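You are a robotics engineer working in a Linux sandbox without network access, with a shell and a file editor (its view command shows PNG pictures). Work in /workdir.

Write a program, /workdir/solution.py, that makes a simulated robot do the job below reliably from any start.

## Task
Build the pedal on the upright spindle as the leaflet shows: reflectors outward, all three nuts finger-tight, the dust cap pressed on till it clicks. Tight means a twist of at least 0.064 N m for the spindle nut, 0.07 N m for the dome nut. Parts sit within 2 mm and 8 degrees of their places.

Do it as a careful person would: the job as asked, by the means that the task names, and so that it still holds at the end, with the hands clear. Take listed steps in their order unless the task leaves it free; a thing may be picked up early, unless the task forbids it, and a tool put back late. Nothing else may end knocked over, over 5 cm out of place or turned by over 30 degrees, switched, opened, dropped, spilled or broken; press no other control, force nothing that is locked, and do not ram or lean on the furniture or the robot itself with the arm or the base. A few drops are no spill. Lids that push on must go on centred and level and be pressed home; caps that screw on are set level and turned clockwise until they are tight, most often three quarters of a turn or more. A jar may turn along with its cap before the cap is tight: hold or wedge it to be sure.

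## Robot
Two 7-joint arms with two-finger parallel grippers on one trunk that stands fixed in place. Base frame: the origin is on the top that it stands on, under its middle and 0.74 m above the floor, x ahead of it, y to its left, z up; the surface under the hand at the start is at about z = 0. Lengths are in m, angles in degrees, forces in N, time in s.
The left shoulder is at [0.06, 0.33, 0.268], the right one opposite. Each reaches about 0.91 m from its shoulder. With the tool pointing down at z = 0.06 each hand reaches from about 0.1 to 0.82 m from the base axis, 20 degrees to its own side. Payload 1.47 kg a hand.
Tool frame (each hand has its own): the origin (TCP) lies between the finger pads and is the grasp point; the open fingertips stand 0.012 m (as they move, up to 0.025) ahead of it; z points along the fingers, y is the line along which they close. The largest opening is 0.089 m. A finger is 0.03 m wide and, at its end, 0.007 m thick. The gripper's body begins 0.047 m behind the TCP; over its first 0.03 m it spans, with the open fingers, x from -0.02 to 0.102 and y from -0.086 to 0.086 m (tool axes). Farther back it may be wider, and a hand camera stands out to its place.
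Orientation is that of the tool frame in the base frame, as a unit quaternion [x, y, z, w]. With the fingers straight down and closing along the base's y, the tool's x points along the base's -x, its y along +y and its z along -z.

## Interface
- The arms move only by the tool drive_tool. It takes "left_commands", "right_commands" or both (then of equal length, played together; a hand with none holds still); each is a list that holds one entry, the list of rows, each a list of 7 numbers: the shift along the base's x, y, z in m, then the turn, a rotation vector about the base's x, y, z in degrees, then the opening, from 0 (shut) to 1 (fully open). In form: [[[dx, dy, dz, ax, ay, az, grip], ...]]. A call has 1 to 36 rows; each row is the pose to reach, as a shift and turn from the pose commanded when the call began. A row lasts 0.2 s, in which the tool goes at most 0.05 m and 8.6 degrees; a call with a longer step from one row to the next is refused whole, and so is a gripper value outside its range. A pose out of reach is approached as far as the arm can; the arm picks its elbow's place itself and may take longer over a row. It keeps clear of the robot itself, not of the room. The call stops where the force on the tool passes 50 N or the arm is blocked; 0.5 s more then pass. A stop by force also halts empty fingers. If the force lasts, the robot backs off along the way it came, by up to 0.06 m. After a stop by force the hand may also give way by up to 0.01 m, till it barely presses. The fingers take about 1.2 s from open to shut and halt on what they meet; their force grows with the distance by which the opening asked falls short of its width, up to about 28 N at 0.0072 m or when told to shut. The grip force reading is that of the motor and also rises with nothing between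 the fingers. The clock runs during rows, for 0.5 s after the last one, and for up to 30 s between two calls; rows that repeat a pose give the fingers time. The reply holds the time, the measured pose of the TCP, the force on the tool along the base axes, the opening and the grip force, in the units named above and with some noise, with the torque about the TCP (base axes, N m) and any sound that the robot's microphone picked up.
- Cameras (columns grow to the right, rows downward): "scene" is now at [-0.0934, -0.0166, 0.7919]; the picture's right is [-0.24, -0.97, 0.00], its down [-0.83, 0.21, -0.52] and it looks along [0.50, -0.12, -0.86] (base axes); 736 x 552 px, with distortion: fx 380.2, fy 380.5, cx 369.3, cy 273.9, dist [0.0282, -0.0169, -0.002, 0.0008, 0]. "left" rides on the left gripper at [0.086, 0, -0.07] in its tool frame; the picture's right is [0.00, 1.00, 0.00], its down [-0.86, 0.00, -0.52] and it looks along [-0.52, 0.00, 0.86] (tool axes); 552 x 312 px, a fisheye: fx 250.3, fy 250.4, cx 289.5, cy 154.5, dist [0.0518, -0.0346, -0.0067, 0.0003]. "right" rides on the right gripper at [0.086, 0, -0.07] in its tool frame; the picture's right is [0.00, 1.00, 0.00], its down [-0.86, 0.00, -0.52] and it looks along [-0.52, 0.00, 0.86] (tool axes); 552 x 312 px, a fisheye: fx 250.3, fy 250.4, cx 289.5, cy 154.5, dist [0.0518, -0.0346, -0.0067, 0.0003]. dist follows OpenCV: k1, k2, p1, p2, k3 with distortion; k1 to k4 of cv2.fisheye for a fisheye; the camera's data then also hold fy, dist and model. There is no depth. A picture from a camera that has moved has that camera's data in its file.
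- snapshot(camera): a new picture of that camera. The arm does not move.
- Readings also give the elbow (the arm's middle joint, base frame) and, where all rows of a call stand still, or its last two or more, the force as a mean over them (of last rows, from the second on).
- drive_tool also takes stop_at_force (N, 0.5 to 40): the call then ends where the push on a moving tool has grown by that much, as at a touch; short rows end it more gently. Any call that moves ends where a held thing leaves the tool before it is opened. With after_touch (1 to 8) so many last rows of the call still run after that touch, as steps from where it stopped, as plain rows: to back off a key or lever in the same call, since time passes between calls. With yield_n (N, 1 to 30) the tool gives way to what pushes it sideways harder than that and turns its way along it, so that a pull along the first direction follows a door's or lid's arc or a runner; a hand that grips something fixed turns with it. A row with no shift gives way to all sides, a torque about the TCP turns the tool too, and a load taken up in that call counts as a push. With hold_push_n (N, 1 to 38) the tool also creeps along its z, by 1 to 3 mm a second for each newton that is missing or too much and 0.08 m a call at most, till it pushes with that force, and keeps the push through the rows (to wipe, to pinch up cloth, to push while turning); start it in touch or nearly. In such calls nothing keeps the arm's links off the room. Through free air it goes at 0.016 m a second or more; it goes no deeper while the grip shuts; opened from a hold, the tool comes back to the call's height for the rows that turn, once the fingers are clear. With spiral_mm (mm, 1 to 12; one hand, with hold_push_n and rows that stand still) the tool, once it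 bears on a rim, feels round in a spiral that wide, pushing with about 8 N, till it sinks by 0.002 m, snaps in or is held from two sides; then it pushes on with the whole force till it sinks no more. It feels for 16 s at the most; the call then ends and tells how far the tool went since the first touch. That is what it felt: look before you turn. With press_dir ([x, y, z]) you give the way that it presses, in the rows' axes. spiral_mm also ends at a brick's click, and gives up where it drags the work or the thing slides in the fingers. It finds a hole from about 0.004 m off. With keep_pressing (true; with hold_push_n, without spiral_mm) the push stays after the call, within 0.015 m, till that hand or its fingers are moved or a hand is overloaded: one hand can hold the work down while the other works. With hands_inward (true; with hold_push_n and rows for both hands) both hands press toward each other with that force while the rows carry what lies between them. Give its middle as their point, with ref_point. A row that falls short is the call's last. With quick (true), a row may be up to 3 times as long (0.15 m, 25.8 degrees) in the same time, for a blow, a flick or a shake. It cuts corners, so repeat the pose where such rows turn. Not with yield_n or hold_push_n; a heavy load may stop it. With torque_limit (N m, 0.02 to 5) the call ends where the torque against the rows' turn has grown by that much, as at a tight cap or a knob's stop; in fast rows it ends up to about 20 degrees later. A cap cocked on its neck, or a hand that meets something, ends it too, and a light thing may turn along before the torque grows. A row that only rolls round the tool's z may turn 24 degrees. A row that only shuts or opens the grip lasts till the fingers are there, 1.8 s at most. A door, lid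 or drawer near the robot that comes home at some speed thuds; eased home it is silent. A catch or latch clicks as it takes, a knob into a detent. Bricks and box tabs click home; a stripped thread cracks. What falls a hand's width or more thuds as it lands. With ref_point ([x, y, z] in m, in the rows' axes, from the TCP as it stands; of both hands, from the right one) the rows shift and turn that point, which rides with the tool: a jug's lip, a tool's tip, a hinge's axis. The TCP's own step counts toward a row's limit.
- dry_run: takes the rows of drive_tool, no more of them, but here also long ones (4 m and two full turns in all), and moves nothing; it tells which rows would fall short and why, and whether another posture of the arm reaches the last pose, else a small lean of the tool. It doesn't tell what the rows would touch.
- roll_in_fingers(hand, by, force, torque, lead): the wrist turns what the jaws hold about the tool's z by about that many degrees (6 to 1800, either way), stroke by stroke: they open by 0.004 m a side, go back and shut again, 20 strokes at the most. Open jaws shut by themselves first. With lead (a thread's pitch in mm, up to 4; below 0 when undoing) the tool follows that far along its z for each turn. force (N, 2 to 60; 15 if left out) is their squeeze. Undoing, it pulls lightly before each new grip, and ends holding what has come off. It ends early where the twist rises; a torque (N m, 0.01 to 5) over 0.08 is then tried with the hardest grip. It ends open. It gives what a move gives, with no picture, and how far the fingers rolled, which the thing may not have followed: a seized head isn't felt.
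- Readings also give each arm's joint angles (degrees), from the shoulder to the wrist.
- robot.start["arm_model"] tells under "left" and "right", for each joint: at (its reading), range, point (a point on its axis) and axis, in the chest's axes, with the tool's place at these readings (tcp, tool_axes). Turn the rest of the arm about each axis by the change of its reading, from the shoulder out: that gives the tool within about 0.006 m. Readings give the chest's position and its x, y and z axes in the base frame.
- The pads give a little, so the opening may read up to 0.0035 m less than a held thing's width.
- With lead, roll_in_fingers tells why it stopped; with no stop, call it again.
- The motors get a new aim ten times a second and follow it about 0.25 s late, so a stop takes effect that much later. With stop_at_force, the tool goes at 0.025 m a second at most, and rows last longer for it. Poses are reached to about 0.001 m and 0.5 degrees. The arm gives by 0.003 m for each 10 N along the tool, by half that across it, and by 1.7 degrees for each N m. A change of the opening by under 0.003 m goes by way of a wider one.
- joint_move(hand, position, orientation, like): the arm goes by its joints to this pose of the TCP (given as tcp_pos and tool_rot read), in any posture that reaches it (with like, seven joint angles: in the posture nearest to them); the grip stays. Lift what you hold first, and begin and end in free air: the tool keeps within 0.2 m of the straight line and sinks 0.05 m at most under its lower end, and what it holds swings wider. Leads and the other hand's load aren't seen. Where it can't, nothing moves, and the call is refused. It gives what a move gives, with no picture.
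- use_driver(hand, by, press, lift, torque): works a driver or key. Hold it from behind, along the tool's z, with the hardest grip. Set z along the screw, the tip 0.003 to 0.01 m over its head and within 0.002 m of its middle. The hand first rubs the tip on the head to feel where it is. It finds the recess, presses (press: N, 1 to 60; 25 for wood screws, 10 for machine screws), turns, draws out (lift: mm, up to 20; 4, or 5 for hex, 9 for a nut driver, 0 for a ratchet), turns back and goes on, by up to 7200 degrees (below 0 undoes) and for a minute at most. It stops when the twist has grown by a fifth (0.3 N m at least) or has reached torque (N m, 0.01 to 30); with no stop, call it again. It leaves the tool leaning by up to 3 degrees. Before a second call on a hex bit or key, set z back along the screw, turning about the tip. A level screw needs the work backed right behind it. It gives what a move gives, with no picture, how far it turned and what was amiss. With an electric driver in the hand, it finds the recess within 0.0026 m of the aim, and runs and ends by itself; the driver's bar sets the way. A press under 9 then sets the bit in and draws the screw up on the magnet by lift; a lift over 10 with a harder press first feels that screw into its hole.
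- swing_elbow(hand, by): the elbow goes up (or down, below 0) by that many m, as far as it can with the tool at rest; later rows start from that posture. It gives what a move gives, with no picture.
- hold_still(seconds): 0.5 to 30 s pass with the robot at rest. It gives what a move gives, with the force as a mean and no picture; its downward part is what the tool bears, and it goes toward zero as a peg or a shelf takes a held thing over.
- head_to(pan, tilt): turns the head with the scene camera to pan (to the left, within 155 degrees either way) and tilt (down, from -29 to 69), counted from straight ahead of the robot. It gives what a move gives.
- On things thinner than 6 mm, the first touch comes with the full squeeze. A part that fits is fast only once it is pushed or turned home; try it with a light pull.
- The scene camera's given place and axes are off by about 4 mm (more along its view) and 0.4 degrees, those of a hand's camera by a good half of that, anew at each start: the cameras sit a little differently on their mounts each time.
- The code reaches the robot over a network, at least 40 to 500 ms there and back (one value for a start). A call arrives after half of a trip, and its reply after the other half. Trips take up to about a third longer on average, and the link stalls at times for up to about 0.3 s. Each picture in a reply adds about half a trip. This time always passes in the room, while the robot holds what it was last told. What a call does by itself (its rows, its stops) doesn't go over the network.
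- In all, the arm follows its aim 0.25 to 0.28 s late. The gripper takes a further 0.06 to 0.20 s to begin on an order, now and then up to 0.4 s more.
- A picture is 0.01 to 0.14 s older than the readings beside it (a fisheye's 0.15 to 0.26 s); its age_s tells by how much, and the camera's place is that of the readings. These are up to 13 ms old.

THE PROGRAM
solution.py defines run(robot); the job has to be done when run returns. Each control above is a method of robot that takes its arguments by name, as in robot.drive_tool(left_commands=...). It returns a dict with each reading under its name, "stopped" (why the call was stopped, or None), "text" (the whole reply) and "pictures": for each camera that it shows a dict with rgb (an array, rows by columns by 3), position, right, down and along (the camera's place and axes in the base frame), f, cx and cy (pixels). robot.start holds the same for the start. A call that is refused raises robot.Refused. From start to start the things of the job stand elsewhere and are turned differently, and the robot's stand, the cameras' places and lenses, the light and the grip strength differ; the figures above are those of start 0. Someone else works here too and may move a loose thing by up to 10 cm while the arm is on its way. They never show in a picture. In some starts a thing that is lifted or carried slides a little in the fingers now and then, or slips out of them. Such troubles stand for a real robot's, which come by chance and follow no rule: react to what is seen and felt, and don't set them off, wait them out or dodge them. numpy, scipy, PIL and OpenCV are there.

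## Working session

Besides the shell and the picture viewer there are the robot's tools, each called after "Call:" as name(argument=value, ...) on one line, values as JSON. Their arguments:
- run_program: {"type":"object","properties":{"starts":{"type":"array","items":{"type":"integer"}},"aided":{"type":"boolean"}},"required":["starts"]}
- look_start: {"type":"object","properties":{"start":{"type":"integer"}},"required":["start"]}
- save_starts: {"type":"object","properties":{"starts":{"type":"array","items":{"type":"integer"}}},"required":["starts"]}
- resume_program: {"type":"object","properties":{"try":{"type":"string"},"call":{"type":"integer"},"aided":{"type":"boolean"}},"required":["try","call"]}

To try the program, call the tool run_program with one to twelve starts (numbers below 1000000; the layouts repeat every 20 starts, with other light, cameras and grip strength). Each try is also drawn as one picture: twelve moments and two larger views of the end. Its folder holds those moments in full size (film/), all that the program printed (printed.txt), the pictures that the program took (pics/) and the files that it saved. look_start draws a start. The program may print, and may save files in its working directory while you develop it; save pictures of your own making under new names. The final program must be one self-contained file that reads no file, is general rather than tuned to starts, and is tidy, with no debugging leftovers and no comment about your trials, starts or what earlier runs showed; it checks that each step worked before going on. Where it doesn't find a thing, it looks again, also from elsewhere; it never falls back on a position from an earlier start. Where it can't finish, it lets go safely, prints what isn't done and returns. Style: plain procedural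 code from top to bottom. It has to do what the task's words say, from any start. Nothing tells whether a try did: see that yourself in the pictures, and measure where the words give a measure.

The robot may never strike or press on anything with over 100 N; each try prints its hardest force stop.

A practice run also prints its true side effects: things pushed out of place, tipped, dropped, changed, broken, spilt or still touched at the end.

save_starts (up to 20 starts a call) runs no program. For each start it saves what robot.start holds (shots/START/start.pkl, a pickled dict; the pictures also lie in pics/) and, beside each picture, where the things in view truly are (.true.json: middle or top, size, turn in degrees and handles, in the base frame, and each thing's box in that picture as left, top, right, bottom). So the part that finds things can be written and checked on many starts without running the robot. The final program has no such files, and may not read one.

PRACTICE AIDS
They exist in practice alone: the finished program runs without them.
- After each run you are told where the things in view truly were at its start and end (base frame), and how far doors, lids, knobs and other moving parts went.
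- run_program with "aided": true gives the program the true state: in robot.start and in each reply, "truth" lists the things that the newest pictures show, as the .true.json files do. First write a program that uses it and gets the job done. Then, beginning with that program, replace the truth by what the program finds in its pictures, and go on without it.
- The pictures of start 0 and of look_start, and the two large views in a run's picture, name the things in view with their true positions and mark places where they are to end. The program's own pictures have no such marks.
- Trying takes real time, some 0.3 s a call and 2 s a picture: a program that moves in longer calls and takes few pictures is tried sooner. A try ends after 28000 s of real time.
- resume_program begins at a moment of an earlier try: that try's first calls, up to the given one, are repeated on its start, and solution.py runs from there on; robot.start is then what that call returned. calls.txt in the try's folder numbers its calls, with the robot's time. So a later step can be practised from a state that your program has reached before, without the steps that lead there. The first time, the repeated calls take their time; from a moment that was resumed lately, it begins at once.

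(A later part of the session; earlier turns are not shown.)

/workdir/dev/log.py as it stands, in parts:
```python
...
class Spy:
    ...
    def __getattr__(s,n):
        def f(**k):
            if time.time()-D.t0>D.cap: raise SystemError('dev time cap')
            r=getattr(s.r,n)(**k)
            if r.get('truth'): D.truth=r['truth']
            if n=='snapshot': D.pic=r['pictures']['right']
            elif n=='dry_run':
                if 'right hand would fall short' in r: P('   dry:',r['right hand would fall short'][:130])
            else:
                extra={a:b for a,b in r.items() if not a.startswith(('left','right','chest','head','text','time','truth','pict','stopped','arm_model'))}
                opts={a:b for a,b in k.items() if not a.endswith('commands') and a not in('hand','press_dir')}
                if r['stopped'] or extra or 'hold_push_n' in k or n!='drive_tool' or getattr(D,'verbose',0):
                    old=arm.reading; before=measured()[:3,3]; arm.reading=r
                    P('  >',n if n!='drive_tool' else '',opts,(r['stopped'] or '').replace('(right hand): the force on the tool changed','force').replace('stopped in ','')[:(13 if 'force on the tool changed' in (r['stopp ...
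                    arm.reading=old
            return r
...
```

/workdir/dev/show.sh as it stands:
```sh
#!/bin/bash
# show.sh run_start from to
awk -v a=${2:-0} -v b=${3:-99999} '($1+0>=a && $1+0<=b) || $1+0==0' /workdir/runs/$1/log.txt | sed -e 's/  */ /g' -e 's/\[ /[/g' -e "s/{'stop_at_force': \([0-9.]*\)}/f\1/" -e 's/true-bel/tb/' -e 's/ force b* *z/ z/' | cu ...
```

```bash
cd /workdir; dev/show.sh 033_start3 1480 1620 200; echo; dev/show.sh 033_start3 1835 1900 200
```

```text
1481.4 > {} {'stops so far': '1, the hardest at 50 N'} z 183.6 side [-1.3 0.3] F [0.2, 0.2, 0.6] T [-0.02, -0.01, 0.0] gap 0.1 
1481.4 pushed -1.0
1481.4 seat view 143 dome nut THERE pedal -92.1 [0.5 0.6] match 0.00 tone 1.27 raised -1.0 turned 0.0 off [0. -0.] tb [0.5 0.5 0.5] yaw 166.0 tilt 0
1481.4 fit_dome_nut
1484.0 > {} {'stops so far': '1, the hardest at 50 N'} z 183.0 side [46.6 -189.2] F [-0.6, -0.1, -0.2] T [0.02, 0.01, -0.01] gap 0.1 
1485.3 > {} {'stops so far': '1, the hardest at 50 N'} z 83.1 side [1.1 -3.5] F [0.2, 0.6, 0.1] T [-0.04, 0.04, 0.0] gap 0.1 
1486.1 > {} {'stops so far': '1, the hardest at 50 N'} z 82.7 side [-0.2 0. ] F [-0.5, 0.4, 0.1] T [0.02, 0.0, 0.01] gap 0.1 
1489.5 > {} {'stops so far': '1, the hardest at 50 N'} z 82.3 side [0. 3.7] F [-0.5, 0.0, -0.2] T [0.02, -0.04, -0.02] gap 0.1 
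1490.4 > {} {'stops so far': '1, the hardest at 50 N'} z 82.3 side [-0.1 -0.1] F [-0.3, 1.0, 0.2] T [-0.02, -0.02, 0.0] gap 0.1 
1493.7 > {} {'stops so far': '1, the hardest at 50 N'} z 81.1 side [0. -0.3] F [0.2, 0.3, 0.1] T [-0.01, 0.01, 0.01] gap 0.1 
1494.6 > {} {'stops so far': '1, the hardest at 50 N'} z 81.2 side [0.1 0. ] F [0.2, 0.3, 0.1] T [0.0, 0.02, -0.01] gap 0.1 
1494.6 close dome nut views 145 n 3 [392.5 -395.7 16.5] yaw 37 tilt 0 match 0.84 tb [-0.5 -0.3 0.5] yaw -141.0 tilt 0
1494.6 dry: row 26, 27, 28, 29, 30 (row 26: joint 2, 7 at its end (1 is at the shoulder); short by 0.002 m and 28.0 degrees; another posture o
1494.6 grip yaw -233 lean -0 point [-8. 0. 21.4] roll 44 clear [3, 1]
1497.2 > {} {'stops so far': '1, the hardest at 50 N'} z 81.1 side [0. 0.] F [0.1, -0.3, -0.7] T [0.02, 0.05, 0.01] gap 20.0 
1502.1 > {} {'stops so far': '1, the hardest at 50 N'} z 181.8 side [4. -2.6] F [-0.9, 0.4, -0.1] T [0.01, 0.04, 0.02] gap 20.0 
1503.0 > {} {'stops so far': '1, the hardest at 50 N'} z 175.3 side [0.5 -0.5] F [-0.3, 0.6, 0.4] T [-0.04, -0.01, -0.03] gap 20.0 
1503.8 > {} {'stops so far': '1, the hardest at 50 N'} z 175.5 side [0. 0.] F [0.7, -1.6, -0.1] T [0.02, 0.02, 0.01] gap 20.0 
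1505.0 > {} {'stops so far': '1, the hardest at 50 N'} z 174.1 side [0.1 0.2] F [-0.5, 0.0, 0.3] T [0.0, -0.02, -0.03] gap 20.0 
1511.4 > f5 {'stops so far': '1, the hardest at 50 N'} z 39.7 side [0. 2.2] F [-0.6, -0.7, -0.8] T [-0.02, 0.01, 0.0] gap 20.0 
1512.2 > {} {'stops so far': '1, the hardest at 50 N'} z 37.1 side [-0.4 -2.2] F [0.2, -0.5, -0.3] T [0.01, -0.01, 0.0] gap 20.0 
1514.3 > {} {'stops so far': '1, the hardest at 50 N'} z 37.1 side [0.1 0.2] F [-0.8, -1.0, 0.6] T [0.03, -0.01, 0.0] gap 11.4 
1514.3 shut gap 11.4 z 37.1 28.2
1515.6 > {} {'stops so far': '1, the hardest at 50 N'} z 48.2 side [0. -0.1] F [-0.3, -0.8, -0.9] T [0.02, 0.02, -0.01] gap 11.4 foot [392.6 -395.7 21.1] tb [0.4 -0.3 0.4] yaw -141.0 tilt 0
1516.9 > {} {'stops so far': '1, the hardest at 50 N'} z 183.2 side [-3.7 -1. ] F [0.1, -0.3, -0.3] T [0.01, 0.02, 0.0] gap 11.4 foot [388.9 -396.7 156.1] tb [0.1 -0.3 0.4] yaw -141.0 tilt 0
1518.0 > {} {'stops so far': '1, the hardest at 50 N'} z 183.5 side [0.3 -0.1] F [0.5, -0.3, -0.1] T [0.0, 0.04, 0.05] gap 11.4 foot [389.2 -396.8 156.4] tb [-0.2 -0.2 0.1] yaw -141.0 tilt 0
1518.0 held view 149 0.46 d [-0.1 0.1 -0.1] rot [-0. 0. 0.1] foot [389.1 -396.8 156.5] tb [-0.1 -0.2 -0.1] yaw -141.0 tilt 0
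1518.0 picked gap 11.4 lean [0. -0.] foot [389.1 -396.8 156.5] tb [-0.1 -0.2 -0.1] yaw -141.0 tilt 0
1518.0 dry: row 24, 25, 26, 27 (row 24: the arm would meet the robot's body; short by 0.001 m and 35.0 degrees; another posture of the arm rea
1518.0 TROUBLE the hand can't bring the dome nut to its place
1518.0 PRINT Trying again: the hand can't bring the dome nut to its place.
1518.0 free_hand
1519.6 > f15 {'stops so far': '1, the hardest at 50 N'} z 183.6 side [0.1 0. ] F [0.2, 0.2, 0.1] T [-0.01, 0.01, 0.0] gap 11.4 foot [389.2 -396.8 156.6] tb [-0.2 -0.2 -0.2] yaw -141.0 tilt 0
1519.6 put_down
1524.6 > {} {'stops so far': '1, the hardest at 50 N'} z 174.9 side [-194.8 348.2] F [0.4, 0.1, -1.2] T [0.02, 0.02, 0.0] gap 11.4 foot [192.6 -58.7 147.9] tb [0.4 -0.3 0.6] yaw -59.0 tilt 0
1525.9 > {} {'stops so far': '1, the hardest at 50 N'} z 45.6 side [0.5 0.6] F [-0.6, -0.8, 0.1] T [0.0, 0.01, 0.02] gap 11.4 foot [193.1 -58.1 18.6] tb [-0.1 0.1 -0.1] yaw -60.0 tilt 0
1526.8 > {} {'stops so far': '1, the hardest at 50 N'} z 45.6 side [-0.1 -0.1] F [0.2, -0.1, -0.7] T [0.02, -0.01, 0.02] gap 11.4 foot [193. -58.2 18.6] tb [0. 0.2 -0.1] yaw -60.0 tilt 0
1526.8 held view 150 0.26 d [-0.1 -0. -0.1] rot [0. 0. -0.] foot [192.9 -58.2 18.7] tb [0.1 0.2 -0.2] yaw -60.0 tilt 0
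1529.0 > f4 {'stops so far': '1, the hardest at 50 N'} z 31.3 side [-1.4 -1.6] F [-0.2, 0.4, -0.5] T [0.0, -0.01, 0.01] gap 11.4 foot [191.5 -59.8 4.4] tb [0.5 -0.2 0.1] yaw -60.0 tilt 0
1531.4 > f2.5 row 9 force b {'stops so far': '1, the hardest at 50 N'} z 26.9 side [-1. -0.3] F [0.9, 0.2, 0.0] T [-0.02, -0.02, -0.01] gap 11.4 foot [190.5 -60.1 -0. ] tb [0.5 0.1 0.5] yaw -60.0 tilt
1532.7 > {} {'stops so far': '1, the hardest at 50 N'} z 26.9 side [0. 0.] F [0.0, 0.0, -0.3] T [0.01, -0.01, 0.0] gap 20.3 
1533.8 > {} {'stops so far': '1, the hardest at 50 N'} z 50.6 side [0.8 0.4] F [-0.4, 0.3, 0.7] T [0.0, 0.0, 0.01] gap 20.3 
1533.8 fit_dome_nut
1535.9 > {} {'stops so far': '1, the hardest at 50 N'} z 73.9 side [-8.6 -4.6] F [-0.8, -0.3, -0.3] T [0.01, 0.01, 0.01] gap 20.3 
1536.8 > {} {'stops so far': '1, the hardest at 50 N'} z 73.8 side [0. 0.] F [-0.5, 0.6, 0.8] T [-0.04, 0.0, 0.02] gap 20.3 
1539.9 > {} {'stops so far': '1, the hardest at 50 N'} z 72.3 side [-0.6 -0.5] F [0.5, 0.4, 0.1] T [-0.01, 0.02, 0.0] gap 20.3 
1540.8 > {} {'stops so far': '1, the hardest at 50 N'} z 71.5 side [0.7 0.5] F [0.3, -1.0, -1.1] T [0.02, -0.03, 0.0] gap 20.3 
1541.6 > {} {'stops so far': '1, the hardest at 50 N'} z 71.4 side [0. -0.4] F [0.1, 0.5, 0.4] T [0.04, 0.0, 0.02] gap 20.3 
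1544.9 > {} {'stops so far': '1, the hardest at 50 N'} z 71.5 side [1.5 0.1] F [0.1, 0.1, 0.2] T [0.0, 0.0, -0.04] gap 20.3 
1545.8 > {} {'stops so far': '1, the hardest at 50 N'} z 71.4 side [-0.1 0. ] F [-0.1, 0.2, 0.5] T [0.0, 0.03, -0.03] gap 20.3 
1545.8 close dome nut views 151 n 3 [190.5 -60.2 6.5] yaw 0 tilt 0 match 0.94 tb [0.5 0.2 0.5] yaw -60.0 tilt 0
1545.8 grip yaw -270 lean 0 point [-8. 0. 21.4] roll 126 clear [6, 6]
1547.8 > {} {'stops so far': '1, the hardest at 50 N'} z 71.4 side [0. 0.] F [-0.6, -0.7, 0.2] T [-0.01, 0.0, 0.01] gap 20.3 
1549.4 > {} {'stops so far': '1, the hardest at 50 N'} z 72.2 side [-0.1 -8. ] F [1.1, 0.4, 0.4] T [-0.05, -0.01, 0.02] gap 20.3 
1550.8 > swing_elbow {'by': 0.3} {'stops so far': '1, the hardest at 50 N'} z 72.0 side [0.1 0. ] F [0.5, -0.1, 0.3] T [0.02, -0.02, 0.03] gap 20.3 
1551.7 > {} {'stops so far': '1, the hardest at 50 N'} z 50.0 side [-0.2 -1.4] F [0.1, 0.4, -0.7] T [-0.01, 0.0, 0.03] gap 20.3 
1552.6 > {} {'stops so far': '1, the hardest at 50 N'} z 50.2 side [0. 0.] F [-0.9, -0.1, 0.5] T [0.05, 0.0, 0.0] gap 20.3 
1553.8 > {} {'stops so far': '1, the hardest at 50 N'} z 50.5 side [-0.5 1.4] F [0.0, 0.5, 0.0] T [-0.01, -0.07, -0.02] gap 20.3 
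1555.5 > f5 {'stops so far': '1, the hardest at 50 N'} z 30.3 side [-0.1 0.3] F [0.1, 0.7, 0.2] T [-0.01, 0.0, -0.02] gap 20.3 
1556.4 > {} {'stops so far': '1, the hardest at 50 N'} z 27.0 side [0. 0.3] F [0.8, -0.1, -0.6] T [-0.01, 0.02, -0.03] gap 20.3 
1558.5 > {} {'stops so far': '1, the hardest at 50 N'} z 27.1 side [0. 0.] F [0.7, 0.3, -0.2] T [-0.02, 0.0, -0.01] gap 10.6 
1558.5 shut gap 10.6 z 27.1 27.7
1559.9 > {} {'stops so far': '1, the hardest at 50 N'} z 39.8 side [-0.2 0.5] F [-0.1, -0.1, -0.6] T [0.02, 0.03, 0.01] gap 10.6 foot [189.9 -59.6 12.7] tb [0.1 0.6 -0.3] yaw -60.0 tilt 0
1560.8 > {} {'stops so far': '1, the hardest at 50 N'} z 47.1 side [-1.1 0.1] F [0.5, -0.6, -0.3] T [0.01, 0.0, 0.0] gap 10.6 foot [188.8 -59.5 20. ] tb [0.2 0.5 0.5] yaw -60.0 tilt 0
1561.7 > {} {'stops so far': '1, the hardest at 50 N'} z 47.0 side [0. 0.1] F [-0.4, -0.2, 0.3] T [0.0, -0.01, 0.04] gap 10.6 foot [188.8 -59.4 19.9] tb [0.2 0.4 0.6] yaw -60.0 tilt 0
1561.7 held view 155 0.42 d [-0.1 0. -0.1] rot [0. 0. 0.] foot [188.7 -59.3 20. ] tb [0.3 0.3 0.4] yaw -60.0 tilt 0
1561.7 picked gap 10.6 lean [-0. -0.] foot [188.7 -59.3 20. ] tb [0.3 0.3 0.4] yaw -60.0 tilt 0
1561.7 dry: row 24, 25, 26, 27, 28, 29, 30, 31, 32 (row 24: the arm would meet the robot's body; short by 0.002 m and 81.0 degrees; another po
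1561.7 TROUBLE the hand can't bring the dome nut to its place
1561.7 PRINT Trying again: the hand can't bring the dome nut to its place.
1561.7 free_hand
1563.4 > f15 {'stops so far': '1, the hardest at 50 N'} z 47.0 side [0. 0.] F [0.4, -0.1, 0.0] T [0.01, 0.05, 0.01] gap 10.6 foot [188.7 -59.3 20. ] tb [0.3 0.3 0.4] yaw -60.0 tilt 0
1563.4 put_down
1567.3 > {} {'stops so far': '1, the hardest at 50 N'} z 46.8 side [-52.4 149.4] F [-0.8, 0.8, 0.3] T [0.02, 0.0, 0.02] gap 10.6 foot [132.5 88.8 19.8] tb [-0.5 0.1 -0.3] yaw -30.0 tilt 0
1568.2 > {} {'stops so far': '1, the hardest at 50 N'} z 46.8 side [0.2 -0.4] F [0.0, 0.3, 0.1] T [-0.03, 0.01, 0.0] gap 10.6 foot [132.7 88.4 19.8] tb [0.3 0.5 -0.3] yaw -30.0 tilt 0
1568.2 held view 156 0.47 d [-0.1 -0. -0.1] rot [-0. 0. 0.] foot [132.7 88.5 19.8] tb [0.4 0.5 -0.4] yaw -30.0 tilt 0
1570.5 > f4 {'stops so far': '1, the hardest at 50 N'} z 31.0 side [-1.7 0.2] F [0.3, -0.3, 0.6] T [-0.01, -0.02, -0.01] gap 10.6 foot [131. 88.7 4. ] tb [0.1 0.3 -0.6] yaw -30.0 tilt 0
1573.1 > f2.5 row 10 force {'stops so far': '1, the hardest at 50 N'} z 26.9 side [1. 0.8] F [0.3, -0.1, -0.3] T [0.03, 0.01, -0.02] gap 10.6 foot [131.9 89.5 -0.1] tb [0.1 -0.5 0.5] yaw -30.0 tilt 0
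1574.4 > {} {'stops so far': '1, the hardest at 50 N'} z 26.8 side [0. 0.1] F [-0.4, -0.9, -0.5] T [0.01, 0.0, 0.01] gap 19.4 
1575.6 > {} {'stops so far': '1, the hardest at 50 N'} z 48.9 side [-0.3 -0.7] F [-0.2, -0.7, 0.0] T [-0.02, -0.02, -0.02] gap 19.4 
1575.6 fit_dome_nut
1577.6 > {} {'stops so far': '1, the hardest at 50 N'} z 70.5 side [-4.1 7.1] F [-0.6, -0.4, 1.2] T [0.0, 0.02, -0.03] gap 19.4 
1578.5 > {} {'stops so far': '1, the hardest at 50 N'} z 70.5 side [0.2 -0.1] F [0.5, -0.1, 0.3] T [-0.02, -0.01, -0.01] gap 19.4 
1581.8 > {} {'stops so far': '1, the hardest at 50 N'} z 72.6 side [0. -0.1] F [-0.3, 0.5, 0.1] T [-0.01, 0.04, 0.01] gap 19.4 
1582.7 > {} {'stops so far': '1, the hardest at 50 N'} z 72.5 side [0.1 -0.1] F [-0.9, 0.5, -0.6] T [-0.01, 0.02, -0.01] gap 19.4 
1586.0 > {} {'stops so far': '1, the hardest at 50 N'} z 71.7 side [0.6 0.4] F [-0.2, -0.4, -1.2] T [0.01, -0.01, -0.03] gap 19.4 
1586.9 > {} {'stops so far': '1, the hardest at 50 N'} z 71.7 side [-0.1 0.1] F [0.5, 0.0, 0.1] T [0.01, 0.02, 0.01] gap 19.4 
1586.9 close dome nut views 157 n 3 [131.8 89.4 6.5] yaw 31 tilt 0 match 0.86 tb [0.2 0.6 0.5] yaw -30.0 tilt 0
1586.9 grip yaw -119 lean 0 point [-8. 0. 21.4] roll 31 clear [6, 6]
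1588.9 > {} {'stops so far': '1, the hardest at 50 N'} z 71.7 side [0. -0.1] F [-0.4, -0.7, 0.6] T [-0.01, 0.0, 0.02] gap 19.4 
1590.2 > {} {'stops so far': '1, the hardest at 50 N'} z 71.5 side [2.6 5.9] F [-0.5, -0.4, 0.4] T [-0.04, 0.03, -0.01] gap 19.4 
1591.0 > {} {'stops so far': '1, the hardest at 50 N'} z 49.5 side [-1. 1.2] F [0.7, -0.2, 0.0] T [0.02, -0.01, 0.01] gap 19.4 
1591.9 > {} {'stops so far': '1, the hardest at 50 N'} z 49.4 side [-0.1 -0.1] F [0.0, 0.5, 0.4] T [0.01, 0.02, 0.0] gap 19.4 
1593.2 > {} {'stops so far': '1, the hardest at 50 N'} z 49.6 side [0.8 -0.2] F [0.5, 0.7, 0.6] T [0.03, -0.02, 0.03] gap 19.4 
1594.7 > f5 {'stops so far': '1, the hardest at 50 N'} z 31.2 side [0.7 0. ] F [-0.1, -0.4, -0.4] T [0.01, 0.01, 0.01] gap 19.4 
1595.5 > {} {'stops so far': '1, the hardest at 50 N'} z 28.4 side [0.8 0.2] F [0.4, 0.5, 0.8] T [0.01, 0.01, -0.02] gap 19.4 
1597.6 > {} {'stops so far': '1, the hardest at 50 N'} z 28.5 side [-0.1 0.1] F [-0.2, 0.1, 0.3] T [0.02, 0.04, 0.0] gap 11.1 
1597.6 shut gap 11.1 z 28.5 27.9
1598.9 > {} {'stops so far': '1, the hardest at 50 N'} z 40.5 side [-0.6 -1.3] F [-0.7, 0.3, -0.5] T [0.02, -0.02, -0.03] gap 11.1 foot [131.4 87.9 12. ] tb [-0.4 0.1 0.5] yaw -30.0 tilt 0
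1599.8 > {} {'stops so far': '1, the hardest at 50 N'} z 50.2 side [0.7 0.9] F [-0.3, 0.0, -0.3] T [-0.03, 0.0, 0.02] gap 11.1 foot [132.1 88.8 21.7] tb [-0.1 0.2 -0.2] yaw -30.0 tilt 0
1600.7 > {} {'stops so far': '1, the hardest at 50 N'} z 50.0 side [-0.1 0.1] F [0.1, -0.6, -0.2] T [0.01, 0.01, 0.0] gap 11.1 foot [132. 88.9 21.5] tb [0. 0.1 -0. ] yaw -30.0 tilt 0
1600.7 held view 161 0.27 d [-0. 0.1 -0. ] rot [-0. 0. 0.1] foot [132. 88.8 21.5] tb [-0. 0.2 -0.1] yaw -30.0 tilt 0
1600.7 picked gap 11.1 lean [0. -0.] foot [132. 88.8 21.5] tb [-0. 0.2 -0.1] yaw -30.0 tilt 0
1605.0 > {} {'stops so far': '1, the hardest at 50 N'} z 180.3 side [206.6 -242.3] F [-0.5, -0.1, 0.5] T [-0.02, 0.01, -0.02] gap 11.1 foot [349.8 -150.5 151.9] tb [-0.7 0.6 -0.4] yaw 57.0 tilt 0
1605.8 > {} {'stops so far': '1, the hardest at 50 N'} z 180.2 side [0. 0.2] F [-1.0, 0.5, 0.5] T [-0.02, -0.02, -0.03] gap 11.1 foot [349.7 -150.3 151.7] tb [-0.7 0.3 -0.3] yaw 57.0 tilt 0
1605.8 held view 162 0.46 d [-0.2 0. -0.2] rot [-0. -0. 0.] foot [349.9 -150.4 152. ] tb [-0.9 0.4 -0.5] yaw 57.0 tilt 0
1607.4 > {} {'stops so far': '1, the hardest at 50 N'} z 153.1 side [1.6 2.4] F [-0.7, -0.2, 0.0] T [0.01, 0.02, -0.04] gap 11.1 foot [351.5 -148. 124.9] tb [-0.5 0. 0.6] yaw 57.0 tilt 0
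1608.3 > {} {'stops so far': '1, the hardest at 50 N'} z 153.3 side [-0.1 -0.1] F [0.1, 0.3, -0.4] T [-0.02, -0.05, 0.0] gap 11.1 foot [351.5 -148.1 125.1] tb [-0.5 0.1 0.4] yaw 57.0 tilt 0
1608.3 held view 163 0.40 d [-0.1 0. -0.1] rot [-0. -0. 0.] foot [351.6 -148.1 125.2] tb [-0.6 0.2 0.3] yaw 57.0 tilt 0
1609.8 > {} {'stops so far': '1, the hardest at 50 N'} z 147.2 side [-1.3 -3.2] F [0.8, -0.2, -0.5] T [-0.01, -0.01, 0.0] gap 11.1 foot [350.2 -151.4 119.1] tb [-0.2 0.4 -0.6] yaw 57.0 tilt 0
1610.9 > {} {'stops so far': '1, the hardest at 50 N'} z 147.4 side [0. 0.1] F [1.0, 0.8, -0.5] T [0.0, -0.02, 0.02] gap 11.1 foot [350.2 -151.3 119.3] tb [-0.2 0.3 0.2] yaw 57.0 tilt 0
1614.2 > f2.5 {'stops so far': '1, the hardest at 50 N'} z 143.3 side [-0.2 0.9] F [1.0, -1.9, 2.5] T [-0.08, -0.08, 0.01] gap 11.1 foot [350. -150.4 115.2] tb [-1. 0.4 0.3] yaw 58.0 tilt 0
1614.2 in [0.3 0.2 -2.4] foot [350. -150.4 115.2] tb [-1. 0.4 0.3] yaw 58.0 tilt 0
1617.9 > {'torque_limit': 0.12, 'hold_push_n': 2} {'stops so far': '1, the hardest at 50 N'} z 143.0 side [15. -0.6] F [1.1, 0.5, 1.0] T [-0.04, -0.09, 0.04] gap 10.8 

1837.4 > {} {'stops so far': '1, the hardest at 50 N'} z 192.9 side [44.7 18.1] F [0.1, 0.4, 1.0] T [0.02, 0.0, 0.0] gap 0.0 
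1838.9 > {} {'stops so far': '1, the hardest at 50 N'} z 50.2 side [-2.2 1.5] F [-0.9, -0.8, 0.1] T [-0.02, 0.01, -0.02] gap 0.0 
1839.7 > {} {'stops so far': '1, the hardest at 50 N'} z 50.0 side [-0.1 -0.2] F [-0.1, -0.4, -0.7] T [-0.03, -0.03, -0.01] gap 0.0 
1843.5 > {} {'stops so far': '1, the hardest at 50 N'} z 133.0 side [-29.7 -25.5] F [0.0, 0.5, -0.1] T [-0.01, 0.0, -0.05] gap 0.0 
1844.4 > {} {'stops so far': '1, the hardest at 50 N'} z 133.0 side [0. 0.] F [0.4, 0.3, 0.2] T [-0.02, 0.0, -0.01] gap 0.0 
1850.4 > {} {'stops so far': '1, the hardest at 50 N'} z 193.2 side [-10.6 7.8] F [-0.5, -0.6, -0.5] T [-0.02, 0.01, -0.02] gap 0.0 
1851.6 > swing_elbow {'by': 0.3} {'stops so far': '1, the hardest at 50 N'} z 193.0 side [-0.1 -0.1] F [0.0, 0.0, -0.3] T [0.0, 0.02, -0.05] gap 0.0 
1852.5 > {} {'stops so far': '1, the hardest at 50 N'} z 149.8 side [1.1 -1.5] F [-0.6, 0.3, -0.1] T [-0.03, 0.01, -0.01] gap 0.0 
1853.5 > {} {'stops so far': '1, the hardest at 50 N'} z 149.6 side [0. 0.] F [0.1, 0.2, 0.0] T [0.04, -0.02, -0.03] gap 0.0 
1853.5 close dust cap views 170 n 6 [88.5 -80.7 9.8] yaw 2 tilt 0 match 0.63 tb [26.5 66.7 0.2] yaw -144.0 tilt 0
1853.5 grip yaw -238 lean -15 point [0. 0. 18.4] roll 157 clear [6, 1]
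1856.5 > {} {'stops so far': '1, the hardest at 50 N'} z 149.6 side [0. 0.1] F [-0.8, 0.0, 0.2] T [0.02, 0.01, 0.0] gap 34.1 
1861.5 > {} {'stops so far': '1, the hardest at 50 N'} z 209.7 side [5. 27.4] F [0.3, -0.1, -0.8] T [-0.01, -0.02, 0.0] gap 34.1 
1862.6 > {} {'stops so far': '1, the hardest at 50 N'} z 121.8 side [0. 0.2] F [-0.2, 0.7, -1.3] T [0.02, -0.02, -0.01] gap 34.1 
1863.5 > {} {'stops so far': '1, the hardest at 50 N'} z 121.7 side [0. -0.1] F [0.1, 0.2, -0.9] T [-0.03, 0.01, -0.05] gap 34.1 
1863.5 TROUBLE the dust cap is not where it was
1863.5 PRINT Trying again: the dust cap is not where it was.
1865.7 > {} {'stops so far': '1, the hardest at 50 N'} z 122.6 side [18.1 -30.3] F [-1.6, -0.3, -0.3] T [0.03, -0.06, 0.01] gap 34.1 
1866.8 > {} {'stops so far': '1, the hardest at 50 N'} z 114.4 side [0.2 0.5] F [0.1, -1.2, -0.3] T [0.0, 0.01, -0.01] gap 34.1 
1866.8 dry: row 3 (row 3: the arm would meet the robot's body; short by 0.035 m and 0.0 degrees; another posture of the arm reaches the last p
1868.0 > {} {'stops so far': '1, the hardest at 50 N'} z 113.3 side [0.1 -2.2] F [0.1, -0.3, 0.3] T [-0.02, 0.0, 0.0] gap 34.1 
1868.9 > {} {'stops so far': '1, the hardest at 50 N'} z 113.2 side [0. -0.1] F [0.3, 0.0, 0.6] T [0.02, 0.04, 0.01] gap 34.1 
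1868.9 TROUBLE the hand fell short
1868.9 PRINT Trying again: the hand fell short.
1868.9 free_hand
1870.0 > {} {'stops so far': '1, the hardest at 50 N'} z 113.2 side [0. 0.] F [-0.9, -0.5, 0.2] T [-0.03, 0.0, 0.0] gap 42.6 
1870.9 > f15 {'stops so far': '1, the hardest at 50 N'} z 113.2 side [0. 0.] F [-0.3, 0.0, -0.1] T [-0.02, 0.0, -0.01] gap 42.6 
1870.9 fit_dust_cap
1870.9 dry: row 3 (row 3: the arm would meet the robot's body; short by 0.035 m and 0.0 degrees; another posture of the arm reaches the last p
1873.2 > {} {'stops so far': '1, the hardest at 50 N'} z 114.2 side [10.4 9.5] F [-0.2, 0.2, 0.5] T [-0.01, 0.03, 0.0] gap 42.6 
1874.1 > {} {'stops so far': '1, the hardest at 50 N'} z 78.9 side [0. -1.4] F [-0.5, 0.2, -0.4] T [0.0, 0.0, -0.03] gap 42.6 
1875.0 > {} {'stops so far': '1, the hardest at 50 N'} z 78.7 side [-0.1 -0.3] F [0.0, -0.3, -0.2] T [0.01, 0.0, -0.02] gap 42.6 
1878.7 > {} {'stops so far': '1, the hardest at 50 N'} z 143.0 side [-37.6 -7.4] F [-0.2, -0.4, 0.2] T [-0.01, -0.02, 0.0] gap 42.6 
1879.9 > swing_elbow {'by': 0.3} {'stops so far': '1, the hardest at 50 N'} z 142.9 side [0.2 0.1] F [0.6, 0.3, 0.5] T [0.03, -0.01, 0.02] gap 42.6 
1880.8 > {} {'stops so far': '1, the hardest at 50 N'} z 143.2 side [0.1 0.1] F [-0.3, -0.6, -0.3] T [0.0, 0.01, 0.0] gap 42.6 
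1880.8 dry: row 25, 26, 27 (row 25: the arm would meet the robot's body; short by 0.0 m and 106.0 degrees; another posture of the arm reaches 
1880.8 dry: row 26, 27, 28, 29, 30 (row 26: the arm would meet the robot's body; short by 0.001 m and 99.0 degrees; another posture of the arm
1880.8 dry: row 25, 26, 27, 28, 29, 30, 31, 32 (row 25: joint 2, 7 at its end (1 is at the shoulder); short by 0.001 m and 99.0 degrees; anoth
1880.8 dry: row 26, 27, 28, 29, 30, 31, 32, 33, 34, 35 (row 26: joint 2, 7 at its end (1 is at the shoulder); short by 0.002 m and 94.0 degree
1880.8 dry: row 13, 14, 15, 16, 17, 18, 19 (row 13: joint 2, 7 at its end (1 is at the shoulder); short by 0.001 m and 99.0 degrees; another p
1880.8 dry: row 26, 27, 28, 29, 30, 31, 32, 33 (row 26: joint 2, 7 at its end (1 is at the shoulder); short by 0.001 m and 102.0 degrees; anot
1880.8 dry: row 13, 14, 15, 16, 17, 18, 19, 20 (row 13: joint 2, 7 at its end (1 is at the shoulder); short by 0.002 m and 94.0 degrees; anoth
1887.6 > {} {'stops so far': '1, the hardest at 50 N'} z 201.4 side [43.8 48.5] F [-0.9, -1.2, -0.2] T [0.01, -0.01, 0.05] gap 42.6 
1888.5 > {} {'stops so far': '1, the hardest at 50 N'} z 201.5 side [-0.1 -0.1] F [-0.1, 0.1, 0.9] T [-0.01, 0.0, 0.0] gap 42.6 
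1888.5 close dust cap views 177 n 0 NOT THERE [88.5 -80.7 9.8] yaw 2 tilt 0 match 0.63 tb [26.5 66.7 0.2] yaw -144.0 tilt 0
1888.5 search
1893.0 > {} {'stops so far': '1, the hardest at 50 N'} z 235.5 side [-37.8 -13.2] F [0.9, 0.0, 0.1] T [-0.03, 0.01, 0.02] gap 42.6 
1893.9 > {} {'stops so far': '1, the hardest at 50 N'} z 201.1 side [0.4 -0.4] F [-1.3, 0.8, -0.1] T [0.0, -0.03, 0.02] gap 42.6 
1894.7 > {} {'stops so far': '1, the hardest at 50 N'} z 201.0 side [-0.1 -0.6] F [0.1, 0.3, 0.0] T [-0.03, 0.02, 0.01] gap 42.6 
1898.2 > {} {'stops so far': '1, the hardest at 50 N'} z 198.6 side [35.5 0.3] F [-0.3, 0.1, 1.0] T [-0.04, 0.02, 0.02] gap 42.6 
1899.0 > {} {'stops so far': '1, the hardest at 50 N'} z 198.7 side [0. 0.] F [-0.6, 0.1, 1.2] T [0.03, 0.01, 0.0] gap 42.6 
```

```bash
cd /workdir; sed -i "s/'arm_model'))}/'arm_model','stops'))}/" dev/log.py; sed -i "s/^awk \(.*\) | sed -e/awk \1 | grep -v \"> *{} *{'stops so far': '[^']*'} \" | sed -e \"s\/{'stops so far': '[^']*'}\/\/\" -e/" dev/show.sh; cat dev/show.sh | cut -c1-200; grep -n -m1 -B6 -A3 "stops so far" runs/033_start3/log.txt | cut -c1-230; echo; dev/show.sh 033_start9 2770 2870 210; echo; dev/show.sh 033_start6 2285 2345 210
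```

```text
#!/bin/bash
# show.sh run_start from to
awk -v a=${2:-0} -v b=${3:-99999} '($1+0>=a && $1+0<=b) || $1+0==0' /workdir/runs/$1/log.txt | grep -v "> *{} *{'stops so far': '[^']*'} " | sed -e "s/{'stops so far': '[^']*'}//" -e 's/  */ /g' -e 's
79- 550.4      shut gap 13.1 z 48.8  28.2
80- 553.6      held view 70 0.40 d [-0.2 -0.  -0.2] rot [ 0.  -0.1  0. ] foot [367.8 -73.5  48.7] true-bel [0.2 0.5 0.1] yaw -91.0 tilt 0
81- 553.6    picked gap 13.1 lean [-0. -0.] foot [367.8 -73.5  48.7] true-bel [0.2 0.5 0.1] yaw -91.0 tilt 0
82- 557.3     held view 71 0.39 d [0.1 0.  0.1] rot [-0.  0. -0.] foot [ 348.5 -178.9  153. ] true-bel [ 0.5 -0.1 -0.3] yaw -105.0 tilt 0
83- 559.7     held view 72 0.36 d [-0.2 -0.  -0.2] rot [ 0.  -0.1  0. ] foot [ 347.1 -179.4  140.4] true-bel [-0.1  0.4 -0.6] yaw -105.0 tilt 0
84- 563.4     >  {'stop_at_force': 2.5} row 7 force b  z 158.4 side [ 1.3 -0.9] F [1.2, 0.6, -0.1] T [-0.01, 0.03, 0.0] gap 12.7 foot [ 347.3 -180.1  131.9] true-bel [ 0.7  0.1 -0.1] yaw -105.0 tilt 0
85: 566.6     >  {'stop_at_force': 2.5} row 8 (right hand): the force on the tool passed its limit at 50 N (the readings are from  {'stops so far': '1, the hardest at 50 N'} z 159.0 side [ 0.7 -0.7] F [-0.5, 0.3, -0.5] T [0.0, 0.0
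86- 628.8     > roll_in_fingers {'by': 1800, 'lead': 1.25, 'force': 15, 'torque': 0.12}  {'stops so far': '1, the hardest at 50 N', 'fingers rolled': 1120.0, 'strokes': 7} z 154.6 side [-0.1  0.5] F [-1.0, -0.4, 0.7] T [0.0, -0.02
87- 688.3     > roll_in_fingers {'by': 1800, 'lead': 1.25, 'force': 15, 'torque': 0.12}  {'stops so far': '1, the hardest at 50 N', 'fingers rolled': 900.0, 'strokes': 6} z 151.1 side [ 1.  -0.2] F [0.7, -0.7, -0.6] T [0.01, 0.02,
88- 722.7     > roll_in_fingers {'by': 1800, 'lead': 1.25, 'force': 15, 'torque': 0.12} the twist at the wrist rose to the torque asked for {'stops so far': '1, the hardest at 50 N', 'fingers rolled': 310.0, 'strokes': 4} z 149.9 

2787.5 shut gap 24.9 z 30.1 27.8
2791.4 held view 239 0.42 d [-0.2 0.2 -1.7] rot [-0. -0.6 0. ] foot [282.7 -373.8 75.7] tb [0.4 -0.1 -0.5] yaw -49.0 tilt 3
2791.4 picked gap 24.9 lean [0. 0.] foot [282.7 -373.8 75.7] tb [0.4 -0.1 -0.5] yaw -49.0 tilt 3
2797.7 > swing_elbow {'by': 0.3} z 181.8 side [-0.2 0.5] F [0.4, -0.6, -0.1] T [0.02, 0.03, -0.01] gap 24.9 foot [347.8 -379.6 153.4] tb [0.1 0.6 -1.1] yaw 4.0 tilt 2
2798.7 held view 240 0.54 d [0.1 0.1 0. ] rot [-0. -0.1 0. ] foot [347.8 -379.9 153.5] tb [0.2 -0.1 -1.3] yaw 4.0 tilt 2
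2801.5 held view 241 0.42 d [0. 0. 0.] rot [-0. -0.1 0. ] foot [348. -380. 139.1] tb [0. 0. -0.9] yaw 4.0 tilt 2
2807.2 slid foot [347.3 -379. 121.2] tb [0.7 0. -1. ] yaw 4.0 tilt 2
2812.5 > f4 row 14 z 146.6 side [0.6 -0.3] F [-0.6, -0.3, 2.4] T [-0.02, 0.02, 0.04] gap 24.9 foot [348.4 -380. 118.1] tb [0.6 0. -0.9] yaw 4.0 tilt 2
2812.5 in [0.6 -0.3 -1.4] foot [348.4 -380. 118.1] tb [0.6 0. -0.9] yaw 4.0 tilt 2
2815.6 mend_dust_cap
2815.6 push_down
2822.7 > f4 row 9 z 161.0 side [0.2 -0.9] F [-0.8, 1.0, 1.3] T [0.0, 0.0, 0.01] gap 0.0 
2825.6 > {'hold_push_n': 20} {'heard': 'snap'} z 159.4 side [0.7 0.2] F [-7.7, 0.0, 20.3] T [0.03, 0.2, 0.0] gap 0.0 
2827.0 pushed -0.3
2835.3 seat view 242 dust cap THERE pedal 83.3 [0.4 -0.4] match 0.78 tone 1.75 raised -0.2 turned -1.5 off [0.4 0.6] tb [0.2 -0.2 0.5] yaw 4.0 tilt 0
2835.3 square_pedal
2835.3 turn_by 6.7157529810581025
2848.6 > {} {'heard': 'pop'} z 137.0 side [-0.5 0.5] F [-2.2, 0.2, 1.7] T [0.03, -0.01, 0.03] gap 24.7 
2851.5 > {} {'heard': 'snap'} z 137.0 side [-0.2 0. ] F [0.1, -0.1, -0.7] T [0.03, 0.01, 0.01] gap 34.0 
2862.9 seat view 244 end plate THERE pedal 90.2 [0.6 -0.5] match 0.73 tone 1.36 raised -0.2 turned 0.1 off [-0.1 0.1] tb [0.7 -0.6 -0.5] yaw 90.0 tilt 180
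2862.9 PRINT The pedal is built.
2867.2 PRINT END real 2693 cpu 165

2286.2 held view 236 0.42 d [-0. 0. -0.] rot [-0. -0. 0.] foot [298.6 -131.1 138.9] tb [0.5 0.1 -0.7] yaw -2.0 tilt 0
2291.5 slid foot [298.7 -130.6 119.9] tb [0.3 -0.4 0.3] yaw -2.0 tilt 0
2296.2 > f4 row 14 z 149.4 side [0.1 0.7] F [0.1, -0.2, 0.4] T [0.0, 0.02, -0.02] gap 25.0 foot [298.6 -130. 117.3] tb [0.4 -0. -0.1] yaw -2.0 tilt 0
2296.2 in [0.4 0.2 -2.2] foot [298.6 -130. 117.3] tb [0.4 -0. -0.1] yaw -2.0 tilt 0
2298.8 mend_dust_cap
2298.8 push_down
2307.6 > {'hold_push_n': 20} {'heard': 'snap'} z 159.8 side [1.6 0.6] F [-4.1, -4.7, 20.1] T [-0.12, 0.11, -0.02] gap 0.1 
2308.9 > {} {'heard': 'pop'} z 174.9 side [-2.5 -1.1] F [0.3, -0.1, 0.8] T [0.03, 0.0, 0.01] gap 0.1 
2308.9 pushed 0.1
2315.7 seat view 237 dust cap THERE pedal -102.9 [-0.3 -0.1] match 0.77 tone 1.85 raised 1.3 turned -14.2 off [-0. 0.3] tb [-0.2 0.2 -0. ] yaw -3.0 tilt 0
2315.7 square_pedal
2315.7 turn_by 12.879826499188994
2339.6 seat view 239 end plate THERE pedal -88.9 [-0.5 -0.2] match 0.80 tone 1.65 raised -0.1 turned -1.7 off [-0.4 0.2] tb [0.1 -0.1 -0.6] yaw -90.0 tilt 0
2339.6 PRINT The pedal is built.
2344.7 PRINT END real 2312 cpu 181
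```

```bash
cd /workdir; dev/show.sh 033_start9 440 500 200 | head -24; echo ...; dev/show.sh 033_start9 2255 2310 200 | head -20
```

```text
 441.1 > swing_elbow {'by': 0.3} z 81.3 side [-0.1 -0.2] F [-0.6, 0.7, 0.4] T [0.01, -0.03, -0.01] gap 10.7 
 442.1 close washer views 48 n 3 [254.2 -218.1 22.9] yaw 5 tilt 0 match 1.37 tb [-0.2 0.1 0.1] yaw -86.0 tilt 0
 442.1 grip yaw -235 lean 0 point [0. 0. 19.] roll 76 clear [6, 6]
 455.0 shut gap 14.7 z 41.6 27.8
 458.6 held view 52 0.55 d [-0.1 0.1 -0.1] rot [-0. -0. -0.] foot [253.6 -218.1 51.3] tb [0.4 0.1 -0.2] yaw -87.0 tilt 0
 458.6 picked gap 14.7 lean [0. -0.] foot [253.6 -218.1 51.3] tb [0.4 0.1 -0.2] yaw -87.0 tilt 0
 464.5 held view 53 0.48 d [-0.2 0.3 -2.4] rot [0. 0. -0.] foot [347.2 -379.3 154.7] tb [0.8 0.3 -0.6] yaw -127.0 tilt 1
 467.4 held view 54 0.39 d [0. -0. 0.] rot [-0. 0. 0.] foot [347.9 -379. 138.3] tb [0.1 0. -0.2] yaw -127.0 tilt 1
 472.2 > f2 row 5 z 147.6 side [0.2 -0.2] F [-0.3, -0.4, -0.4] T [0.01, 0.0, -0.02] gap 14.7 foot [348.5 -379.3 130.4] tb [0.5 -0.7 -0.3] yaw -127.0 tilt 1
 477.3 > f2 row 16 z 145.8 side [-0.3 1. ] F [0.9, 0.1, -0.3] T [0.01, 0.0, 0.0] gap 14.7 foot [347.7 -379.7 128.6] tb [0.3 -0.3 -0.5] yaw -127.0 tilt 1
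 480.9 > f2 row 8 z 148.0 side [0.8 -0.5] F [-0.8, 1.1, 0.4] T [0.01, 0.05, 0.02] gap 14.7 foot [348.4 -380.2 130.8] tb [0.6 -0.8 -0.7] yaw -127.0 tilt 1
 486.1 > f2 row 16 z 145.8 side [-0.3 0.8] F [-0.5, 0.7, -0.4] T [-0.01, -0.01, -0.02] gap 14.7 foot [348.3 -379.9 128.6] tb [0.7 -0.1 -0.5] yaw -127.0 tilt 1
 489.8 > f2 row 8 z 147.5 side [-0.8 -0.6] F [-0.2, 0.8, -0.1] T [0.03, -0.02, -0.01] gap 14.7 foot [347.6 -380.4 130.3] tb [0.4 -0.6 -0.2] yaw -127.0 tilt 1
 494.5 > f2 row 13 z 145.6 side [0.3 0.3] F [0.6, -0.4, 0.5] T [-0.03, -0.02, -0.01] gap 14.7 foot [347.8 -380.3 128.4] tb [0.2 0.3 -0.3] yaw -127.0 tilt 1
 497.9 > f2 row 6 z 147.9 side [-0.1 1.1] F [0.7, -0.9, 0.4] T [-0.03, 0.03, 0.0] gap 14.7 foot [348. -378.9 130.7] tb [0. -0.1 -0.6] yaw -127.0 tilt 1
...
2278.6 shut gap 11.2 z 37.3 28.1
2282.1 held view 210 0.37 d [-0. 0.1 -2.4] rot [0. 0.1 0. ] foot [279.7 -579.8 32.8] tb [0.3 -0.2 -1.4] yaw -152.0 tilt 0
2282.1 picked gap 11.2 lean [-0. -0.] foot [279.7 -579.8 32.8] tb [0.3 -0.2 -1.4] yaw -152.0 tilt 0
2289.6 held view 211 0.38 d [0.1 -0. 0.1] rot [0. -0. -0.] foot [347. -407.6 153.1] tb [-1. 0.6 -1.6] yaw -3.0 tilt 0
2292.7 held view 212 0.27 d [0.1 0.1 0.1] rot [0. -0. 0.] foot [347.2 -407.6 126.3] tb [-0.2 0.6 -1.8] yaw -3.0 tilt 0
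2297.8 > f2.5 row 6 z 144.9 side [0. 0.1] F [-0.1, -0.5, 0.5] T [0.0, 0.0, 0.05] gap 11.2 foot [348.1 -407.2 119.9] tb [-0.1 0.2 -2.4] yaw -3.0 tilt 0
2301.0 > f2.5 row 6 z 145.0 side [0.5 -0.4] F [-1.2, -0.3, 0.9] T [0.03, 0.0, 0.03] gap 11.2 foot [347.1 -407.3 120. ] tb [-0.1 0.3 -2.5] yaw -3.0 tilt 0
2304.3 > f2.5 row 7 z 144.2 side [0.7 -1. ] F [-0.1, -0.1, 0.7] T [-0.04, 0.01, -0.01] gap 11.2 foot [347.8 -408.5 119.1] tb [-0.8 0.4 -1.7] yaw -3.0 tilt 0
2307.8 > f2.5 row 6 z 142.5 side [0.3 -0.5] F [0.4, -1.3, 0.2] T [-0.03, 0.0, -0.01] gap 11.2 foot [347.4 -408. 117.5] tb [-0.4 0.1 -2. ] yaw -3.0 tilt 1
```

```bash
cd /workdir; dev/show.sh 033_start9 1470 1900 200 | grep -v "swing_elbow\|dry:" | cut -c1-200 | head -70
```

```text
1479.3 shut gap 28.6 z 38.7 28.1
1482.8 held view 137 0.55 d [-0.1 0.4 -0.1] rot [-0. -0. 0.1] foot [324.9 -533.9 50.2] tb [0.1 -0.1 -0.4] yaw -90.0 tilt 0
1482.8 picked gap 28.6 lean [-0. -0.] foot [324.9 -533.9 50.2] tb [0.1 -0.1 -0.4] yaw -90.0 tilt 0
1486.3 TROUBLE the end plate slipped out of the fingers
1486.3 PRINT Trying again: the end plate slipped out of the fingers.
1486.3 free_hand
1488.8 take_stock
1576.5 mount [0.2 -0.3 0.1] offset [0.8 -0.4 0.3] stand [347.8 -379.8 0. ] yaw 0.0 leaflets 4 real 1370 cpu 118
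1576.5 dust cap 282 -374 1.06 ; dome nut 427 -555 1.46 ; dome nut 280 -580 1.25 ; end plate 355 -472 1.03 
1576.5 fit_end_plate
1607.4 seat view 153 tread THERE pedal 89.7 [-0.6 -0.9] match 0.89 tone 2.05 raised -0.4 turned 0.9 off [0.2 -0.1] tb [0.5 0.4 -0.2] yaw 91.0 tilt 0
1623.1 seat view 156 tread THERE pedal 89.9 [-0.3 -1. ] match 0.97 tone 2.06 raised -0.1 turned -0.3 off [-0. 0.] tb [0.5 -0.3 -0.4] yaw -90.0 tilt 0
1642.0 close end plate views 159 n 3 [355.3 -472.7 11.2] yaw 55 tilt 0 match 0.95 tb [0.7 -0.3 -0.2] yaw 55.0 tilt 180
1642.0 grip None
1642.0 grip yaw -125 lean 20 point [-14. 0. 22.2] roll -84 clear [2, 6]
1662.5 > f2 row 4 z 43.9 side [-0.3 0. ] F [-1.3, 0.1, 0.6] T [0.05, 0.02, -0.01] gap 37.9 
1667.8 TROUBLE the fingers missed the end plate
1667.8 PRINT Trying again: the fingers missed the end plate.
1683.9 close end plate views 163 n 3 [356.1 -473. 11.3] yaw 54 tilt 0 match 0.93 tb [0.9 -0. -0.3] yaw 55.0 tilt 180
1683.9 grip None
1683.9 grip yaw -126 lean 30 point [-14. 0. 22.2] roll -87 clear [2, 6]
1704.6 > f2 row 2 z 41.9 side [-0.1 -0.4] F [-0.8, -0.2, 0.1] T [-0.04, 0.01, 0.02] gap 37.8 
1709.0 TROUBLE the fingers missed the end plate
1709.0 PRINT Trying again: the fingers missed the end plate.
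1726.4 close end plate views 167 n 3 [356.3 -473.1 11.3] yaw 55 tilt 0 match 0.92 tb [0.7 0.1 -0.3] yaw 55.0 tilt 180
1726.4 grip None
1726.4 grip yaw -125 lean 30 point [-14. 0. 22.2] roll -89 clear [2, 6]
1746.3 > f2 row 3 z 42.3 side [0.1 -0.2] F [-0.7, -1.8, 0.7] T [-0.01, -0.01, 0.02] gap 37.9 
1750.8 TROUBLE the fingers missed the end plate
1750.8 PRINT Trying again: the fingers missed the end plate.
1767.2 close end plate views 171 n 3 [356.3 -473. 11.3] yaw 54 tilt 0 match 0.93 tb [0.7 0. -0.3] yaw 55.0 tilt 180
1767.2 grip None
1767.2 grip yaw -126 lean 30 point [-14. 0. 22.2] roll -87 clear [2, 6]
1784.5 > f5 row 4 z 43.7 side [1.4 0.1] F [-1.6, 0.4, 0.0] T [-0.03, -0.01, -0.04] gap 38.1 
1785.6 TROUBLE a finger met something beside the end plate
1785.6 PRINT Trying again: a finger met something beside the end plate.
1802.1 close end plate views 175 n 3 [356.3 -473. 11.2] yaw 55 tilt 0 match 0.95 tb [0.7 0. -0.2] yaw 55.0 tilt 180
1802.1 grip None
1802.1 grip None
1802.1 grip None
1802.1 grip None
1802.1 drag
1816.6 > f3 row 11 z 37.0 side [0.4 0.7] F [-1.3, 0.2, 0.8] T [0.04, 0.03, -0.02] gap 0.2 
1819.6 > {'hold_push_n': 3} z 36.9 side [-19.5 -0.4] F [1.7, 1.6, 2.7] T [0.04, -0.04, -0.03] gap 0.2 
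1837.7 close end plate views 178 n 3 [345.9 -470.3 11.1] yaw 63 tilt 12 match 0.84 tb [1.1 0.3 -0.1] yaw 63.0 tilt 168
1837.7 grip None
1837.7 grip yaw -116 lean 20 point [-14. 0. 22.2] roll -93 clear [2, 6]
1855.0 > f2 row 10 z 40.1 side [-0.2 0.7] F [0.6, -0.2, 0.2] T [0.0, -0.01, -0.02] gap 38.0 
1860.8 held view 182 0.63 d [0.3 0.6 0.3] rot [-0.1 -0. 1.3] foot [347.3 -472.4 147.3] tb [0.7 1.1 -0.5] yaw 61.0 tilt 168
1860.8 picked gap 29.2 lean [-5.7 10.5] foot [347.3 -472.4 147.3] tb [0.7 1.1 -0.5] yaw 61.0 tilt 168
1860.8 put_down 0.0
1871.1 held view 183 0.70 d [0.4 0. 0.3] rot [-0. -0. 0.3] foot [133.4 85.6 23. ] tb [-0.4 0.4 -0.3] yaw 150.0 tilt 180
1876.7 > f2.5 row 11 z 29.3 side [-0.5 0.9] F [-1.0, -0.1, -0.3] T [-0.04, -0.02, 0.0] gap 29.2 foot [131.6 86.4 2.4] tb [-0.6 0.6 -0.6] yaw 150.0 tilt 180
1895.0 close end plate views 184 n 3 [131.2 86.6 1.3] yaw 150 tilt 0 match 0.91 tb [-0.2 0.4 -0.3] yaw 150.0 tilt 180
1895.0 grip yaw -30 lean 10 point [-14. 0. 22.2] roll -68 clear [6, 6]
```

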